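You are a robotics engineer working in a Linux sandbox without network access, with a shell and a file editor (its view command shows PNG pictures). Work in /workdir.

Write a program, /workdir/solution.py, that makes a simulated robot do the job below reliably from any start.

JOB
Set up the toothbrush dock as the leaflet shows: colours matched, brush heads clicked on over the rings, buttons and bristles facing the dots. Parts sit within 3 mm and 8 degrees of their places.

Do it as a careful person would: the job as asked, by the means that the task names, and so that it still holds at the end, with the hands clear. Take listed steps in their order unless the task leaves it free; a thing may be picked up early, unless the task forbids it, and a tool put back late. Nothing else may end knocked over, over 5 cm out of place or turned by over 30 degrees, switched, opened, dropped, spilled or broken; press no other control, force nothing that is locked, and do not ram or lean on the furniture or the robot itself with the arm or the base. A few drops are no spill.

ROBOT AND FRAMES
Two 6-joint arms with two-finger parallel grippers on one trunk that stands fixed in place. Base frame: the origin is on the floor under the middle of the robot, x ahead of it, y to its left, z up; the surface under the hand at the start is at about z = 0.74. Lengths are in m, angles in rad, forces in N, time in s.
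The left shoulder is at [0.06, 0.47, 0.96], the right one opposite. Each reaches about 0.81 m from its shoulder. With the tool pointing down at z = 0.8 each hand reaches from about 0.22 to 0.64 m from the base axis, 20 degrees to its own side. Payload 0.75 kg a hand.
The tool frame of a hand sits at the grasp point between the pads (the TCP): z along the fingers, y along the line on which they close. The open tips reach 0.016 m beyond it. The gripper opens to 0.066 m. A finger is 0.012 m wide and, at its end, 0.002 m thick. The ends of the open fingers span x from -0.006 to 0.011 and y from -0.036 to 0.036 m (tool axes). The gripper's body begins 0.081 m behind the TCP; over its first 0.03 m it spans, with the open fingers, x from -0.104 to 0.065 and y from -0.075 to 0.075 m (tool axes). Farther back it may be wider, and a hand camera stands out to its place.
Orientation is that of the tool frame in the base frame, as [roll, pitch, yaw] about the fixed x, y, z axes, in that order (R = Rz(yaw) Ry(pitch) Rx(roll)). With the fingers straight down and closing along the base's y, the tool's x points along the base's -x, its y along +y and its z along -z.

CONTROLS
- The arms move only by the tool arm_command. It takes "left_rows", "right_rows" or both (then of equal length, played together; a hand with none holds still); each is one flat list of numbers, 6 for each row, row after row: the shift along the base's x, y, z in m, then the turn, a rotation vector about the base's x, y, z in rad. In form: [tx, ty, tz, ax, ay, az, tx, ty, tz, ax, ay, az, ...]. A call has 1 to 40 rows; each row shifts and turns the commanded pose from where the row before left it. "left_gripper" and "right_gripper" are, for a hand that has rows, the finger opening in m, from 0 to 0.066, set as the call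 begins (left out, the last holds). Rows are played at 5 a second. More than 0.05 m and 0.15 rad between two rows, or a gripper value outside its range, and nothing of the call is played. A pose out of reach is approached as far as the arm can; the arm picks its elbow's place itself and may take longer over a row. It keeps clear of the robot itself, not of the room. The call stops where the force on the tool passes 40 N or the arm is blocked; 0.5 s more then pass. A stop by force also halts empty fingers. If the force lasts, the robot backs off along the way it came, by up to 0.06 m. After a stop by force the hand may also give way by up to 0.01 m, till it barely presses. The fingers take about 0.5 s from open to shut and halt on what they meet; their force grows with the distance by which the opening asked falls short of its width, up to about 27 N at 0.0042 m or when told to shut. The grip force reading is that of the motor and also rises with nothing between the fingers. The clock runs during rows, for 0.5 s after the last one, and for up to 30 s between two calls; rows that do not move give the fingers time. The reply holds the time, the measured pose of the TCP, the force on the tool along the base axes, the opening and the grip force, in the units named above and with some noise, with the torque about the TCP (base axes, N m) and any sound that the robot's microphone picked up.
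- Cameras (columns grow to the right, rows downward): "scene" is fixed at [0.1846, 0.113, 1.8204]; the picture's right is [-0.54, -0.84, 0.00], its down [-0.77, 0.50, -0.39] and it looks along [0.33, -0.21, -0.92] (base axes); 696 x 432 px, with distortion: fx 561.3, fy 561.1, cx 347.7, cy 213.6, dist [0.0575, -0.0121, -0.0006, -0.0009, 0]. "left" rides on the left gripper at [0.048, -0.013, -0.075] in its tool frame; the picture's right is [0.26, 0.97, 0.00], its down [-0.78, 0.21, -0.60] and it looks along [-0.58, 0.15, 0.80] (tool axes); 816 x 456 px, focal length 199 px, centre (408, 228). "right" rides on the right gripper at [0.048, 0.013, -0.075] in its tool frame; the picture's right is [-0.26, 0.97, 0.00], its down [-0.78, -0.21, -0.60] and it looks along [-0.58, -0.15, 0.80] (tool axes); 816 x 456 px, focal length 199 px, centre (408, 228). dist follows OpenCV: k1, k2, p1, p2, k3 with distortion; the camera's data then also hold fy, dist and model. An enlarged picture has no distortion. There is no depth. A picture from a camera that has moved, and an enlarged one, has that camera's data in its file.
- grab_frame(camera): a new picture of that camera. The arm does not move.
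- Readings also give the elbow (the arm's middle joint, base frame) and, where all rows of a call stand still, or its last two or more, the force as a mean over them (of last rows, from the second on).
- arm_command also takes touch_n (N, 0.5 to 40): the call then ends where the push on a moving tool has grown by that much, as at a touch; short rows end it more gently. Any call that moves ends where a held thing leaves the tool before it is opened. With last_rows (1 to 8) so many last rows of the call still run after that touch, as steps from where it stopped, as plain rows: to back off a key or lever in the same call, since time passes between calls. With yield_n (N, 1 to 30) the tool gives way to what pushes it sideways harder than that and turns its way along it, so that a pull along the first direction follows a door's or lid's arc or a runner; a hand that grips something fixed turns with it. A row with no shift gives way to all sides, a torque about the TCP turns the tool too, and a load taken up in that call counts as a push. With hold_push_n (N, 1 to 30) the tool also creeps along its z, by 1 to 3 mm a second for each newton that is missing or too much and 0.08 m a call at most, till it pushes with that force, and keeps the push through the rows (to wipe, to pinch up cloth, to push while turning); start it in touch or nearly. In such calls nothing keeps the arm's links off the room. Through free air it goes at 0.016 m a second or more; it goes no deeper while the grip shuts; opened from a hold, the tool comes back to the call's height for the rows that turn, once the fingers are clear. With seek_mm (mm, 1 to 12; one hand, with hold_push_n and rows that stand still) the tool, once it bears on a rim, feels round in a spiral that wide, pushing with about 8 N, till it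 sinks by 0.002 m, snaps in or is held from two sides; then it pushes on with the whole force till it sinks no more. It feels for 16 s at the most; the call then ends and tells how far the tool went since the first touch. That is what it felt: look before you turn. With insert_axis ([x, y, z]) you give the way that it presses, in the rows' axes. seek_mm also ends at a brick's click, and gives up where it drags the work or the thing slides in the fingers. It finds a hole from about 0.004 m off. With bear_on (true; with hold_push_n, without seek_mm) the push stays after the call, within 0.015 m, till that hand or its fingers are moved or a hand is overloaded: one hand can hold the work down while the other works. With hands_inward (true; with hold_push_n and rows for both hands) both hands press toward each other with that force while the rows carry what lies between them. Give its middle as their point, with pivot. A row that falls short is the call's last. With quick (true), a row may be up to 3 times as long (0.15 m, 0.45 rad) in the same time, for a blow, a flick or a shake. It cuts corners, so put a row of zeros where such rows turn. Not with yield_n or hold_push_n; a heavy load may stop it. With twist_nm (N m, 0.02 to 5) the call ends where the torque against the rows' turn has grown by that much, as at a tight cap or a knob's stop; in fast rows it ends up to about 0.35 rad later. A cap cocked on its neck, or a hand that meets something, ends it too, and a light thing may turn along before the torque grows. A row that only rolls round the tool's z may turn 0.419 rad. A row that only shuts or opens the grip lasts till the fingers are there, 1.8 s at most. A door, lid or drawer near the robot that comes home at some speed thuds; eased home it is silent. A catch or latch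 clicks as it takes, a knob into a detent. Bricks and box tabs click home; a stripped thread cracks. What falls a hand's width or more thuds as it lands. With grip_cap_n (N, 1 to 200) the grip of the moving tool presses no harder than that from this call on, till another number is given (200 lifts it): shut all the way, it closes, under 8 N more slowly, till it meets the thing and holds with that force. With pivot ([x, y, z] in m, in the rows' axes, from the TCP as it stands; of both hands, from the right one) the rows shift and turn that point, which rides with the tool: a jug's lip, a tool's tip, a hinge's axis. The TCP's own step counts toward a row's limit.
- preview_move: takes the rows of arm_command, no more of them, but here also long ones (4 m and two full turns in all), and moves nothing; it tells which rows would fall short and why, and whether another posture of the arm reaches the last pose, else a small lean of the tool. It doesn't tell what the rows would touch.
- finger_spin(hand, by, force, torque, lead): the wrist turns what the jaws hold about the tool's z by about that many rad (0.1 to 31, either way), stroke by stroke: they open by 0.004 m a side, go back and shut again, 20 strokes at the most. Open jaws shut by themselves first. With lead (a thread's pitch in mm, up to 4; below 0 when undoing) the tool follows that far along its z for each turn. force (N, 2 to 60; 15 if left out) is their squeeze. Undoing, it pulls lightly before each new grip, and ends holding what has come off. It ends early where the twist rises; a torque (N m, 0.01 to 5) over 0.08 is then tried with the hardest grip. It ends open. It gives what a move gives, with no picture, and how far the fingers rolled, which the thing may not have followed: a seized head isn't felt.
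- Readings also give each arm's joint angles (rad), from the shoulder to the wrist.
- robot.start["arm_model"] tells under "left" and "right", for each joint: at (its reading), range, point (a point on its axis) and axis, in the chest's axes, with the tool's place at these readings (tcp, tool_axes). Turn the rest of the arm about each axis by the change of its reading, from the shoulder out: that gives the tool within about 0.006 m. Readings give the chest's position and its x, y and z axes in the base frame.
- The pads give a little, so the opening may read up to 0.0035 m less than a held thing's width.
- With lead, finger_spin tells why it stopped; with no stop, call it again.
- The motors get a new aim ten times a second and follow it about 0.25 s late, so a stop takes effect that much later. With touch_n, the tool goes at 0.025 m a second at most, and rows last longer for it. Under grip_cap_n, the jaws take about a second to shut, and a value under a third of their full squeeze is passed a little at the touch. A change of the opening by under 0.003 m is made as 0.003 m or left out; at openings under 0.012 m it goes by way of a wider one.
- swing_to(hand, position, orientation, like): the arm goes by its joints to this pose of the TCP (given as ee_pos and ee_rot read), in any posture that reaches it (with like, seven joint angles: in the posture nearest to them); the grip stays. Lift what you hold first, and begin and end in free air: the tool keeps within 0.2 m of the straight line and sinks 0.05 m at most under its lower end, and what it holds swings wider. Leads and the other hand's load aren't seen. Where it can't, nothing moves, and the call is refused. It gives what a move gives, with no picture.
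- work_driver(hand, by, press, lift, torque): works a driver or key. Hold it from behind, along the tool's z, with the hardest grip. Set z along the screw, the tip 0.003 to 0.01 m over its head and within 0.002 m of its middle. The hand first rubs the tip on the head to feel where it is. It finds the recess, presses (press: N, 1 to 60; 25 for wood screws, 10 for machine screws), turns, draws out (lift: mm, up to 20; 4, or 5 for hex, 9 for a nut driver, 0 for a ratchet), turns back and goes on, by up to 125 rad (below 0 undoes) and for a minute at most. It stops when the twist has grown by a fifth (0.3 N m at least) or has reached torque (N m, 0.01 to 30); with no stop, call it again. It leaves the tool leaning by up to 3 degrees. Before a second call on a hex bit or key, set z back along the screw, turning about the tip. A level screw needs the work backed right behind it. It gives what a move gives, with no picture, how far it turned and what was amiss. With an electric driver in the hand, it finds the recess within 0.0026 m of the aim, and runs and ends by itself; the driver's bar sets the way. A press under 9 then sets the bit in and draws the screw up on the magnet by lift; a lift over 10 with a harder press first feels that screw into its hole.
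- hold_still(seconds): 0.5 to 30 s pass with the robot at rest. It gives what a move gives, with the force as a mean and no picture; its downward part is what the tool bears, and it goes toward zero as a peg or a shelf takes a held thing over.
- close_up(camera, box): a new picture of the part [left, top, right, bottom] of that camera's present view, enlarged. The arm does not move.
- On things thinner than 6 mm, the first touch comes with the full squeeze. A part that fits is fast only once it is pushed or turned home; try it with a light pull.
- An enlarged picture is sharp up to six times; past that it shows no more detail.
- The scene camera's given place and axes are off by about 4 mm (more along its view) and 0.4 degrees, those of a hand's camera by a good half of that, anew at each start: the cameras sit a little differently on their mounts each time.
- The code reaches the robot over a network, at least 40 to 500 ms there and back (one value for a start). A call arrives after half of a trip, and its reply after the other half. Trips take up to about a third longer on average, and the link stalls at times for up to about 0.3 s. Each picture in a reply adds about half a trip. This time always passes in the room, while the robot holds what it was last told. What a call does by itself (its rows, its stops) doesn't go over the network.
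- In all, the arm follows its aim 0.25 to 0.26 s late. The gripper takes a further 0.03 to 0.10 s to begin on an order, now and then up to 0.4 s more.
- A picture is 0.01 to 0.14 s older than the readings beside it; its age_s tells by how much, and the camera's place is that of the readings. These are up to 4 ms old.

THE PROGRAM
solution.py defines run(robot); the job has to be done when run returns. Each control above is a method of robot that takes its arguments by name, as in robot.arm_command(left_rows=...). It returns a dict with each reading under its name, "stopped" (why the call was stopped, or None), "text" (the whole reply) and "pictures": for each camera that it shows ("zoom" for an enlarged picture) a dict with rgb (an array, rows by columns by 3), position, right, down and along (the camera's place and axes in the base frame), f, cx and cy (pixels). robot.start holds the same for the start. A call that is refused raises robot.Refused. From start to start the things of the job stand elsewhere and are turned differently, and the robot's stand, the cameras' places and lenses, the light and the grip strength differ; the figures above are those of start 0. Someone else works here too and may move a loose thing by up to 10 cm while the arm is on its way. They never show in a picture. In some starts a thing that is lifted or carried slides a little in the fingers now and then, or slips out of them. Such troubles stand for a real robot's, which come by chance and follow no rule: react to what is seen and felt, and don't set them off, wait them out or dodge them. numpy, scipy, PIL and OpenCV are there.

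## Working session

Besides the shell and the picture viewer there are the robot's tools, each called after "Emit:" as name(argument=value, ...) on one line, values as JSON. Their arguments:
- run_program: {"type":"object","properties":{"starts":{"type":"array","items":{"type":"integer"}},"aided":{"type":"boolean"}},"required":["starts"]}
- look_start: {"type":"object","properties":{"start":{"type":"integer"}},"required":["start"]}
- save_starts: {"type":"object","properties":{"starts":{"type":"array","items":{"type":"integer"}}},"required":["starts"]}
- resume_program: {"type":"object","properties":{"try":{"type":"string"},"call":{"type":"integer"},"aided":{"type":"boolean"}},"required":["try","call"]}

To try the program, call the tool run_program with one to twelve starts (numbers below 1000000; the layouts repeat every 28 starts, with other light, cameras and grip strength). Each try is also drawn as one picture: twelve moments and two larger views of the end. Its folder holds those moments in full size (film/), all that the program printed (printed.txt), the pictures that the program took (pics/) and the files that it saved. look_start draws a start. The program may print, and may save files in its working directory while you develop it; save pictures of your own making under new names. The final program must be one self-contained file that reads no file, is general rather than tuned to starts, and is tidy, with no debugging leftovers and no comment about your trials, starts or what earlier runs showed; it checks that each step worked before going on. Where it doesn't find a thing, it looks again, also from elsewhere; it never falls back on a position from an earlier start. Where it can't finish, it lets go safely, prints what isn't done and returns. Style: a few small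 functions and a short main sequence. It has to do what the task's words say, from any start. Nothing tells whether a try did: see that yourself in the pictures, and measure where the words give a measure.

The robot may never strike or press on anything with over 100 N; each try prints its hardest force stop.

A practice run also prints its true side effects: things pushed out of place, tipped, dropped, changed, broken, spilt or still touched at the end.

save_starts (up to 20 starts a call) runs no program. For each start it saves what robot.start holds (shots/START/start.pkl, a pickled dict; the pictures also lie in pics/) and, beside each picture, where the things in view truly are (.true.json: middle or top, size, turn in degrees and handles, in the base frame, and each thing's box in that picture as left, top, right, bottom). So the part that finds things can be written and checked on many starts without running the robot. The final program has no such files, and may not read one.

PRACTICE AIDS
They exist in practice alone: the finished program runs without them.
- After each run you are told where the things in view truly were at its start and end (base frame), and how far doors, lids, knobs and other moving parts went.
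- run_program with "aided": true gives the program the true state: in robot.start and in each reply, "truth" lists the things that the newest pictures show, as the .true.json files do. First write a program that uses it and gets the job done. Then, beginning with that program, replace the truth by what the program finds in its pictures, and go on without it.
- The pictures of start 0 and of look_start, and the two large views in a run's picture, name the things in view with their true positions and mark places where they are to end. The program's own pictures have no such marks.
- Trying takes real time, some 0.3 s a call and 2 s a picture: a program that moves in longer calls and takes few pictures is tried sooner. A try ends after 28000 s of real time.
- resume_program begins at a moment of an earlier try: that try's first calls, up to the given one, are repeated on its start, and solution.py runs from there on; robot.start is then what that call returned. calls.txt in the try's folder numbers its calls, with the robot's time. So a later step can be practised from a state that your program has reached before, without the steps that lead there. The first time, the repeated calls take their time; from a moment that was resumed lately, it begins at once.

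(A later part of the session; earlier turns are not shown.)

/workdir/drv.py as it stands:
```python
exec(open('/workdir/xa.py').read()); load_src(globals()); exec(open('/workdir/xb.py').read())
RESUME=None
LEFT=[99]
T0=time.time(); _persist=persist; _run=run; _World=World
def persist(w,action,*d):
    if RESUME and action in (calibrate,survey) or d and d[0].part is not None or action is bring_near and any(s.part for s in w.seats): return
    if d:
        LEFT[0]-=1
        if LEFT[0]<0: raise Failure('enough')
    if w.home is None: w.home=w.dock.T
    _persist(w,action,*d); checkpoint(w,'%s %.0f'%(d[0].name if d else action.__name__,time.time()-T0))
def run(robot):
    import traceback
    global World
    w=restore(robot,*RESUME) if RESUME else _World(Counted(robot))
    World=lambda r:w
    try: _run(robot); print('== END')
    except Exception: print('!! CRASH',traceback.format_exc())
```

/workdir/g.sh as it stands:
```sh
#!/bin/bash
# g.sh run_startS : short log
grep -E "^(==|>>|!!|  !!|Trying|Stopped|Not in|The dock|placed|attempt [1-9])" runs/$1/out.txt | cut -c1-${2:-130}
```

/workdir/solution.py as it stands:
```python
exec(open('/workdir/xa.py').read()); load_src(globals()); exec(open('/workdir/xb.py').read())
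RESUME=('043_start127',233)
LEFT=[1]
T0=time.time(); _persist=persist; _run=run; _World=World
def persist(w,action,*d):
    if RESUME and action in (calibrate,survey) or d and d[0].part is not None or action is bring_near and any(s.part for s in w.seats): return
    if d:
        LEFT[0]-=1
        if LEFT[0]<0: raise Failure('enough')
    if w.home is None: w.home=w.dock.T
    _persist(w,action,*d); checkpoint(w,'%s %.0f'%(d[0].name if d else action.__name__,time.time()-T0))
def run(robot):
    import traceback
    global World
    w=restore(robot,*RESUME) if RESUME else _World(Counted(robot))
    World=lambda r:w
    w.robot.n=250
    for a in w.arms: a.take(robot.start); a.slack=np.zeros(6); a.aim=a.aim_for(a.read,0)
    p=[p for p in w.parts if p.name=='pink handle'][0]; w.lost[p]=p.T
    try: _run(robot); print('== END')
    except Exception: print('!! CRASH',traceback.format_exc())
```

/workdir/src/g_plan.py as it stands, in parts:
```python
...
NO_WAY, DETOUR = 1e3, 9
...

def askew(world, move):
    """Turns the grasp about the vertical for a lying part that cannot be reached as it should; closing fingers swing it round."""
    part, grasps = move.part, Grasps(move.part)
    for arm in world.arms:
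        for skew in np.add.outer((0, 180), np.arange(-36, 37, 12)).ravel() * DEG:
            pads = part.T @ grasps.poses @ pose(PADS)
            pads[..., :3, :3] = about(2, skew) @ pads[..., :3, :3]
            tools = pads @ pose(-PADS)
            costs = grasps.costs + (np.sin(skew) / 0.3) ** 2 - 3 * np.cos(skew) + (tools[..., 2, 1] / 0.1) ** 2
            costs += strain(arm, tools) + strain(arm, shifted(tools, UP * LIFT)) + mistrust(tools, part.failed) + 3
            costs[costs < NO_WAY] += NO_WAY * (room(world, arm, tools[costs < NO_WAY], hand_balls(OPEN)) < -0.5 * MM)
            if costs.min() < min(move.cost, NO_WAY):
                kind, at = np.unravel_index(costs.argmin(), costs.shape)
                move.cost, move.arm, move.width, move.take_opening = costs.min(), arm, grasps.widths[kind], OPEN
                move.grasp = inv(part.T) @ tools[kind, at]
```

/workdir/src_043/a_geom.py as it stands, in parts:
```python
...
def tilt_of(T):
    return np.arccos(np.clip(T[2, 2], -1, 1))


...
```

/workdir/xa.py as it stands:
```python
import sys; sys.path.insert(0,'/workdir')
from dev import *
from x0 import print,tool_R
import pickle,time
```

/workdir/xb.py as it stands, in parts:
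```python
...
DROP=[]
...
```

```bash
cd /workdir && head -50 runs/047_start127/out.txt | cut -c1-170; ./g.sh 047_start127 | uniq -c | tail -20
```

```text
  t001 c254 pink handle no 23/166/185 col 0.53 z3.6 at [515.8 246.5 745.1] yaw -30 tilt 0 lead 2 TRUE [-38.8  26.3 -71.1] dyaw -60.8 tilt 0
  t002 c255 pink handle no 15/199/219 col 0.41 z3.4 at [558.1 247.  742.8] yaw -0 tilt 1 lead 7 TRUE [-79.5  25.8 -68.8] dyaw -90.7 tilt 0
  t003 c257 pink handle no 63/159/228 col 0.43 z2.8 at [537.7 256.9 756.8] yaw -7 tilt 85 lead 4 TRUE [-132.2   33.9  -15.9] dyaw -83.8 tilt 0
  t004 c259 pink handle no 51/126/223 col 0.30 z3.5 at [574.5 248.4 750.7] yaw -9 tilt 95 lead 1 TRUE [-169.3   41.2    3.6] dyaw -82.1 tilt 0
  t005 c262 pink handle no 14/128/128 col 0.52 z3.7 at [472.3 284.8 745.1] yaw -8 tilt 0 lead 0 TRUE [10.6 43.2  0.9] dyaw -82.5 tilt 0
  t006 c263 pink handle no 30/101/307 col 0.33 z3.7 at [669.7 251.6 740.2] yaw 95 tilt 1 lead 13 TRUE [-187.    74.9    5.8] dyaw 173.6 tilt 0
  t007 c265 pink handle no 57/156/229 col 0.41 z2.8 at [482.4 303.9 757.6] yaw 165 tilt 88 lead 1 TRUE [-77.2 -12.9 -12. ] dyaw 103.5 tilt 0
  t008 c267 pink handle no 3/94/228 col 0.18 z2.8 at [498.6 305.5 756.2] yaw 30 tilt 96 lead 3 TRUE [-61.4  29.3  -0.1] dyaw -121.2 tilt 0
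  t009 c270 pink handle no 21/188/209 col 0.21 z2.9 at [567.1 243.  745.8] yaw -31 tilt 0 lead 0 TRUE [-90.1  29.7 -71.8] dyaw -60.4 tilt 0
  t010 c271 pink handle no 44/251/277 col 0.30 z3.2 at [639.7 237.9 739.5] yaw -16 tilt 3 lead 47 TRUE [-60.6   7.5 129.6] dyaw -14.0 tilt 13
  t011 c273 pink handle no 61/150/226 col 0.32 z3.1 at [611.6 244.  750.8] yaw -8 tilt 81 lead 4 TRUE [-102.9   13.3  181.1] dyaw -21.6 tilt 13
  t012 c275 pink handle no 37/159/288 col 0.07 z2.7 at [654.3 231.5 757.1] yaw -103 tilt 85 lead 59 TRUE [-105.3   26.1  -15.8] dyaw 11.6 tilt 0
  t013 c278 pink handle no 14/134/139 col 0.54 z3.8 at [348.3 191.4 743.9] yaw 44 tilt 0 lead 2 TRUE [ 22.7 -23.4 130.1] dyaw -89.0 tilt 27
  t014 c280 pink handle no 28/63/220 col 0.29 z3.6 at [418.3 172.3 751.8] yaw 150 tilt 91 lead 1 TRUE [ -6.  136.5  -2.1] dyaw 119.0 tilt 0
  t015 c282 pink handle no 11/87/244 col 0.09 z6.0 at [491.9  27.1 751.4] yaw -162 tilt 89 lead 6 TRUE [  34.2 -139.    83.9] dyaw -162.8 tilt 0
  t016 c283 pink handle no 21/110/308 col 0.18 z3.8 at [541.1  96.  740.6] yaw 103 tilt 1 lead 4 TRUE [  23.4 -146.7   22.4] dyaw -68.0 tilt 0
  t017 c286 pink handle no 49/285/285 col 0.20 z2.2 at [626.8 105.6 755.6] yaw -29 tilt 1 lead 10 TRUE [-13.5  11.3  91.4] dyaw -0.3 tilt 2
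  t018 c287 pink handle no 59/264/297 col 0.56 z2.5 at [669.1  99.  737. ] yaw 11 tilt 1 lead 15 TRUE [-55.3  16.9 110.1] dyaw -39.9 tilt 2
  t019 c289 pink handle no 36/226/226 col 0.12 z3.4 at [704.7 135.  752.6] yaw 25 tilt 90 lead 3 TRUE [-123.5   47.9  168.6] dyaw -53.7 tilt 2
  t020 c291 pink handle no 24/204/324 col 0.27 z3.5 at [695.7 103.3 753.9] yaw -128 tilt 88 lead 21 TRUE [-87.5 -92.3  80.7] dyaw 162.8 tilt 0
  t021 c294 pink handle no 51/195/302 col 0.38 z4.1 at [670.9 -70.3 737.5] yaw 50 tilt 1 lead 2 TRUE [-105.6   21.9   25.5] dyaw -15.1 tilt 0
  t022 c295 pink handle no 13/89/306 col 0.32 z3.2 at [545.   -2.9 758.9] yaw -28 tilt 2 lead 2 TRUE [ 19.3 -48.7   4.2] dyaw 63.5 tilt 0
  t023 c297 pink handle no 0/0/232 col -0.01 z6.0 at [631.8  19.  765.1] yaw -29 tilt 120 lead 0 TRUE [-35.8 -12.  109. ] dyaw 63.8 tilt 0
  t024 c299 pink handle no 3/9/227 col 0.17 z6.0 at [584.1 -51.1 750.6] yaw -7 tilt 93 lead 1 TRUE [-50.   50.8  90.7] dyaw 41.4 tilt 0
  t025 c302 pink handle no 16/136/141 col 0.52 z4.1 at [469.8 492.6 741.3] yaw -89 tilt 0 lead 2 TRUE [ 31.1   2.3 131.7] dyaw 89.5 tilt 26
  t026 c304 pink handle no 50/136/227 col 0.30 z3.1 at [487.  515.7 752.1] yaw 15 tilt 92 lead 18 TRUE [-56.7 -41.4 198.3] dyaw -14.6 tilt 26
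  t027 c306 pink handle no 26/212/212 col 0.41 z2.6 at [587.4 480.3 750.4] yaw 157 tilt 136 lead 7 TRUE [ -72.  -191.9  123. ] dyaw 112.1 tilt 0
  t028 c307 pink handle no 22/177/198 col 0.31 z4.4 at [505.1 490.9 740. ] yaw -0 tilt 0 lead 0 TRUE [ -5.1   4.9 134. ] dyaw 0.1 tilt 26
  t029 c310 pink handle no 18/134/138 col 0.54 z3.8 at [324.8 452.4 740.2] yaw 90 tilt 0 lead 2 TRUE [ 32.1   1.5 132.8] dyaw -89.5 tilt 26
  t030 c312 pink handle no 57/180/246 col 0.42 z2.5 at [315.2 467.1 753.1] yaw -168 tilt 68 lead 57 TRUE [-25.  -29.  166.4] dyaw 167.5 tilt 26
  t031 c314 pink handle no 5/189/303 col -0.01 z2.8 at [339.1 377.1 753.5] yaw -18 tilt 97 lead 4 TRUE [ 77.6 -80.5  76.2] dyaw -72.6 tilt 0
  t032 c315 pink handle no 48/250/305 col 0.44 z3.7 at [516.8 450.1 735.6] yaw 12 tilt 0 lead 23 TRUE [ -34.3 -121.7   10.4] dyaw -103.2 tilt 0
  t033 c336 pink handle no 15/138/141 col 0.51 z3.4 at [520.1 212.2 743.2] yaw -62 tilt 0 lead 5 TRUE [27.5 18.8 92.8] dyaw 92.1 tilt 25
  t034 c337 pink handle no 4/71/380 col 0.17 z3.1 at [615.1 329.9 742.1] yaw -45 tilt 0 lead 5 TRUE [-132.    -2.5    3.9] dyaw -46.3 tilt 0
  t035 c339 pink handle no 58/122/228 col 0.36 z2.7 at [521.7 225.7 755.1] yaw 95 tilt 95 lead 1 TRUE [-94.8  -6.8  -0.9] dyaw 174.3 tilt 0
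  t036 c341 pink handle no 0/15/220 col 0.21 z4.1 at [602.1 296.8 756. ] yaw 140 tilt 90 lead 0 TRUE [-112.7  -42.5   64. ] dyaw 129.0 tilt 0
  t037 c344 pink handle no 17/141/146 col 0.51 z3.2 at [472.  256.3 746.2] yaw 31 tilt 1 lead 0 TRUE [ 9.4 71.  -0.2] dyaw -121.5 tilt 0
  t038 c346 pink handle no 59/166/241 col 0.42 z2.6 at [459.3 259.8 755.7] yaw 138 tilt 87 lead 10 TRUE [-33.  -40.6 -11. ] dyaw 130.5 tilt 0
  t039 c347 pink handle no 18/107/301 col 0.26 z3.1 at [560.8 364.1 746.9] yaw 47 tilt 0 lead 0 TRUE [-77.9 -36.4  -0.9] dyaw -137.7 tilt 0
  t040 c349 pink handle no 19/73/226 col 0.04 z6.0 at [671.7 401.3 750.1] yaw -101 tilt 96 lead 4 TRUE [-158.7 -140.5   78.1] dyaw 10.5 tilt 0
  t041 c352 pink handle no 28/204/226 col 0.50 z2.4 at [569.1 200.6 745.8] yaw 49 tilt 1 lead 3 TRUE [10.8  5.9 82.2] dyaw -34.5 tilt 10
  t042 c353 pink handle no 22/92/382 col 0.26 z3.2 at [687.6 289.  740.7] yaw -37 tilt 0 lead 1 TRUE [-107.7  -84.1   87.3] dyaw 51.7 tilt 10
  t043 c355 pink handle no 7/116/222 col 0.22 z2.9 at [630.7 196.1 750.8] yaw 58 tilt 90 lead 5 TRUE [-91.4 -52.9 151.8] dyaw -42.8 tilt 10
  t044 c357 pink handle no 53/130/223 col 0.30 z2.9 at [596.  220.5 752.7] yaw 34 tilt 82 lead 3 TRUE [-77.8 -56.1 139.3] dyaw -19.3 tilt 10
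  t045 c360 pink handle no 21/143/153 col 0.54 z3.3 at [336.  168.8 739.8] yaw 0 tilt 1 lead 4 TRUE [29.3  3.9 95.2] dyaw -0.0 tilt 24
  t046 c362 pink handle no 17/140/247 col -0.08 z3.3 at [357.3 240.1 758.1] yaw 91 tilt 89 lead 5 TRUE [ 66.5  84.2 -11.5] dyaw 177.8 tilt 0
  t047 c364 pink handle no 39/98/208 col 0.34 z3.3 at [397.8 199.6 755.7] yaw 66 tilt 101 lead 8 TRUE [ 9.9 51.5  6.4] dyaw -157.1 tilt 0
  t048 c365 pink handle no 28/126/292 col 0.00 z3.1 at [460.1 151.3 744.8] yaw 49 tilt 1 lead 21 TRUE [-95.1  20.   90.2] dyaw -48.9 tilt 24
  t049 c368 pink handle no 48/259/290 col 0.40 z2.5 at [645.6  76.9 737.4] yaw 135 tilt 1 lead 44 TRUE [-50.   16.2 120.6] dyaw -150.0 tilt 5
  t050 c369 pink handle no 54/202/305 col 0.31 z2.9 at [706.9  89.6 739.9] yaw -11 tilt 2 lead 14 TRUE [-113.1    1.7  118.2] dyaw -3.6 tilt 5
      1 Stopped: the pink handle was not found
      1 Not in place: teal handle, pink handle, teal ring, pink ring, blue ring, yellow ring, teal brush head, pink brush head, blue brush
      1 == END
```

```bash
cd /workdir && sed "s/^RESUME=None/RESUME=('043_start127',233)/; s/^LEFT=.*/LEFT=[2]/" drv.py > solution.py && cat >> solution.py <<'E'
DROP[:]=['handle']
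_plan=plan; FORCED=[]
def plan(world,seat,parts):
    m=_plan(world,seat,parts)
    if m.part.carrier is None and tilt_of(m.part.T)>1 and m.part not in FORCED:
        FORCED.append(m.part); m.cost=NO_WAY
    if seat.name=='teal handle' and len(FORCED)<2 and not DROP and m.part.carrier is None and tilt_of(m.part.T)<1 and 'x' not in FORCED: DROP.append('handle')
    return m
_src=open('/workdir/src/g_plan.py').read(); exec(_src[_src.index('def askew'):].replace("np.add.outer((0, 180), np.arange(-36, 37, 12)).ravel()","np.array([144,216] if len(FORCED)==1 else [-36,36])"))
E
```

```text
(no output)
```

Emit:
resume_program(try="043_start127", call=233, aided=true)

```text
start 127: the program ran to its end; ended at 1016 s after 209 calls; force stops 0; side effects: none; picture: runs/048_start127/film.png
truly, at the start (base frame, m): toothbrush dock middle [0.53, -0.08, 0.761], turned 34.0 degrees; teal toothbrush handle middle [0.483, 0.328, 0.82], turned -91.0 degrees; teal marker ring middle [0.347, -0.437, 0.744], turned 124.0 degrees; pink toothbrush handle middle [0.55, 0.216, 0.82], turned -91.0 degrees; pink marker ring middle [0.405, -0.501, 0.744], turned 166.0 degrees; blue toothbrush handle middle [0.48, 0.218, 0.82], turned -91.0 degrees; blue marker ring middle [0.409, -0.289, 0.749], turned 59.0 degrees; yellow toothbrush handle middle [0.553, 0.326, 0.82], turned -91.0 degrees; yellow marker ring middle [0.485, -0.408, 0.749], turned 115.0 degrees; rinse beaker middle [0.685, -0.296, 0.781], turned 73.0 degrees; sand timer middle [0.484, 0.128, 0.78], turned -81.0 degrees; brush head middle [0.518, -0.299, 0.785], turned -90.0 degrees; brush head middle [0.518, -0.343, 0.785], turned -90.0 degrees; brush head middle [0.518, -0.387, 0.785],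 turned -90.0 degrees; brush head middle [0.518, -0.431, 0.785], turned -90.0 degrees; brush head tray middle [0.515, -0.365, 0.749], turned -90.0 degrees
truly, at the end (base frame, m): toothbrush dock middle [0.53, -0.08, 0.761], turned 34.0 degrees; teal toothbrush handle middle [0.456, -0.122, 0.837], turned 35.0 degrees; teal marker ring middle [0.347, -0.437, 0.744], turned 124.0 degrees; pink toothbrush handle middle [0.492, -0.098, 0.837], turned 34.0 degrees; pink marker ring middle [0.405, -0.501, 0.744], turned 166.0 degrees; blue toothbrush handle middle [0.529, -0.074, 0.837], turned 34.0 degrees; blue marker ring middle [0.409, -0.289, 0.749], turned 59.0 degrees; yellow toothbrush handle middle [0.565, -0.049, 0.837], turned 35.0 degrees; yellow marker ring middle [0.485, -0.408, 0.749], turned 115.0 degrees; rinse beaker middle [0.685, -0.296, 0.781], turned 73.0 degrees; sand timer middle [0.574, 0.018, 0.75], turned 123.0 degrees; brush head middle [0.518, -0.299, 0.785], turned -90.0 degrees; brush head middle [0.518, -0.343, 0.785], turned -90.0 degrees; brush head middle [0.518, -0.387, 0.785], turned -90.0 degrees; brush head middle [0.518, -0.431, 0.785], turned -90.0 degrees; brush head tray middle [0.515, -0.365, 0.749], turned -90.0 degrees
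```

```bash
cd /workdir && ./g.sh 048_start127 170; grep -A14 ">> askew" runs/048_start127/out.txt | cut -c1-150
```

```text
>> pink handle left 9.4 spot [ 0.   0.  82.9] lean 30
!! TEST DROP pink handle [426.3 163.7 791.3]
Trying again: the held thing left the tool
>> pink handle right 1000.0 pink handle [ 1.8  0.  96.7] lean 15
>> askew right 1000.0 -3.402717792694773e-16 0.022
Trying again: the pink handle is not where it was
>> pink handle left 90.9 spot [-6.   0.  79.5] lean 90
placed pink handle spot 0.84 [ 1.2 -2.7 -1.3 14.5  0.2 14.6]
>> pink handle right 0.8 pink handle [ 1.8  0.  96.7] lean 15
placed pink handle pink handle 0.77 [-0.6 -0.4  0.6 -1.4  1.1 -3.3]
== checkpoint 344 pink handle 368
>> teal handle left 9.5 spot [-0.   0.  82.9] lean 30
!! TEST DROP teal handle [415.2 158.5 787.4]
Trying again: the held thing left the tool
>> teal handle left 1000.0 spot [ 4.9 -0.  94.9] lean 75
>> askew left 5.2 0.5864357909301168 0.022
Trying again: the teal handle is not where it was
>> teal handle right 1006.0 teal handle [ -0.   -0.  112.9] lean 30
>> askew left 7.7 -0.5867335879175808 0.026000000000000002
placed teal handle spot 0.93 [ 2.6 -2.7 -1.4  7.3 -1.1 -6. ]
>> teal handle right 0.4 teal handle [ 0.   0.  82.9] lean 30
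placed teal handle teal handle 0.85 [  1.2   0.1  -0.3  -1.4  -4.5 -18.8]
== checkpoint 441 teal handle 716
Stopped: enough
Not in place: teal ring, pink ring, blue ring, yellow ring, teal brush head, pink brush head, blue brush head, yellow brush head, beaker, timer
== END
>> askew right 1000.0 -3.402717792694773e-16 0.022
Trying again: the pink handle is not where it was
  t011 c268 pink handle no 36/84/280 col 0.35 z3.9 at [484.4  93.6 740.9] yaw 176 tilt 2 lead 8 TRUE [  1.3  -4.4 -61.9] dyaw -45.2 tilt 90
  t012 c269 pink handle no 26/156/171 col 0.61 z4.4 at [440.8 137.2 735.5] yaw -40 tilt 2 lead 16 TRUE [ 46.3 -48.5 -56.5] dyaw 171.1 tilt 90
  t013 c271 pink handle maybe 123/125/229 col 0.52 z2.9 at [439.7 142.9 748.7] yaw 124 tilt 88 lead 10 TRUE [-0.2  3.9  2.3] dyaw 7.1 tilt 90
  t014 c273 pink handle maybe 189/214/219 col 0.57 z2.3 at [443.8 138.9 743.7] yaw 122 tilt 89 lead 3 TRUE [-4.4  7.9  8.6] dyaw 9.3 tilt 90
  t015 c275 pink handle OK 268/322/322 col 0.56 z4.5 at [437.2 142.9 755.7] yaw -50 tilt 90 lead 37 TRUE [ 2.1  3.8 -2.6] dyaw -178.6 tilt 90
>> pink handle left 90.9 spot [-6.   0.  79.5] lean 90
  t016 c277 pink handle 0.77 [ 1.1  1.6 -0.3 -7.8  5.5  0. ] z2.0 TRUE [ 1.   2.2 -2.5] dyaw -178.0 tilt 90
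  t017 c279 pink handle 0.84 [-0.2  0.3 -0.2 -1.2  0.4  0.2] z1.7 TRUE [ 1.2  1.9 -2.4] dyaw -178.0 tilt 90
  t018 c281 pink handle 0.80 [-0.1  0.  -0.   1.6  2.4  0.3] z1.5 TRUE [ 1.3  1.9 -2.2] dyaw -178.0 tilt 90
  t019 c283 pink handle 0.74 [ 0.3  0.1  0.2 -7.5 10.9  0.2] z1.5 TRUE [ 1.   1.8 -2.2] dyaw -177.2 tilt 90
pick miss [-3.8  3.2 -5. ]
pick miss [-0.1 -0.8  2.4]
pick miss [-0.1 -0.5  1.4]
--
>> askew left 5.2 0.5864357909301168 0.022
  t044 c370 teal handle 0.84 [ -0.5  -0.1   0.1 -18.   -3.4 -10.7] z2.0 TRUE [ 1.6  3.8 -0.5] dyaw 177.3 tilt 90
  t045 c372 teal handle 0.23 [ -1.8   0.3  -1.  -13.5  31.5  36.7] z1.7 TRUE [ 41.5 -63.    1. ] dyaw -79.9 tilt 90
Trying again: the teal handle is not where it was
  t046 c377 teal handle OK 201/246/246 col 0.77 z5.4 at [462.8  20.8 753.6] yaw 125 tilt 90 lead 18 TRUE [ 1.5  2.9 -3.1] dyaw 3.8 tilt 90
>> teal handle right 1006.0 teal handle [ -0.   -0.  112.9] lean 30
>> askew left 7.7 -0.5867335879175808 0.026000000000000002
  t047 c379 teal handle 0.86 [ 2.1 -1.2 -0.6 -4.8  9.5 -0.1] z2.7 TRUE [-0.7  4.1 -1.8] dyaw 3.7 tilt 90
  t048 c381 teal handle 0.87 [-0.4  0.3 -1.4 17.3 -2.9 -0.8] z2.0 TRUE [-0.3  3.9 -1.4] dyaw 3.1 tilt 90
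  t049 c383 teal handle 0.89 [-0.3 -0.  -0.7 28.8 16.  -1.4] z1.9 TRUE [-0.1  4.  -1.1] dyaw 1.3 tilt 90
  t050 c385 teal handle 0.71 [-0.4  0.3 -0.3 25.4 16.8 -3. ] z1.6 TRUE [ 0.1  4.  -1. ] dyaw -0.2 tilt 90
pick miss [-0.7  0.1 -0.3]
width 25.3 26.000000000000004
  t051 c388 teal handle 0.83 [ 3.5 -0.3  1.1 -4.6  5.1 60.3] z1.2 TRUE [-0.9  5.2 -1.2] dyaw -1.1 tilt 90
  > 15.3 spot
  t052 c391 teal handle 0.91 [ 0.1  0.   0.   2.1 -1.1 -9.9] z1.2 TRUE [-0.6  1.1  2.2] dyaw -1.5 tilt 0
  h 10.0 [ 0.2 -1.  10.8  2.4  1.4 -6.1] [-2.9, 2.2, 1.8]
  t053 c394 teal handle 0.90 [-0.   0.1  0.   0.3 -0.1 -8.7] z1.2 TRUE [-0.1  0.7  1.6] dyaw -0.1 tilt 0
  h 8.7 [  1.   -0.    9.8   0.2  -2.6 -16.2] [-2.0, 1.1, 1.1]
  h 5.5 [  0.4   0.3   4.6   2.9  -0.9 -13.8] [-2.7, 2.3, 2.5]
  h 2.3 [ -0.5   0.1   2.6   3.3  -0.3 -11.7] [-3.5, 2.7, 2.4]
```

```bash
cd /workdir && cp drv.py solution.py && python3 build.py
```

```text
unused local proposals score
1949 lines; longest 150
```

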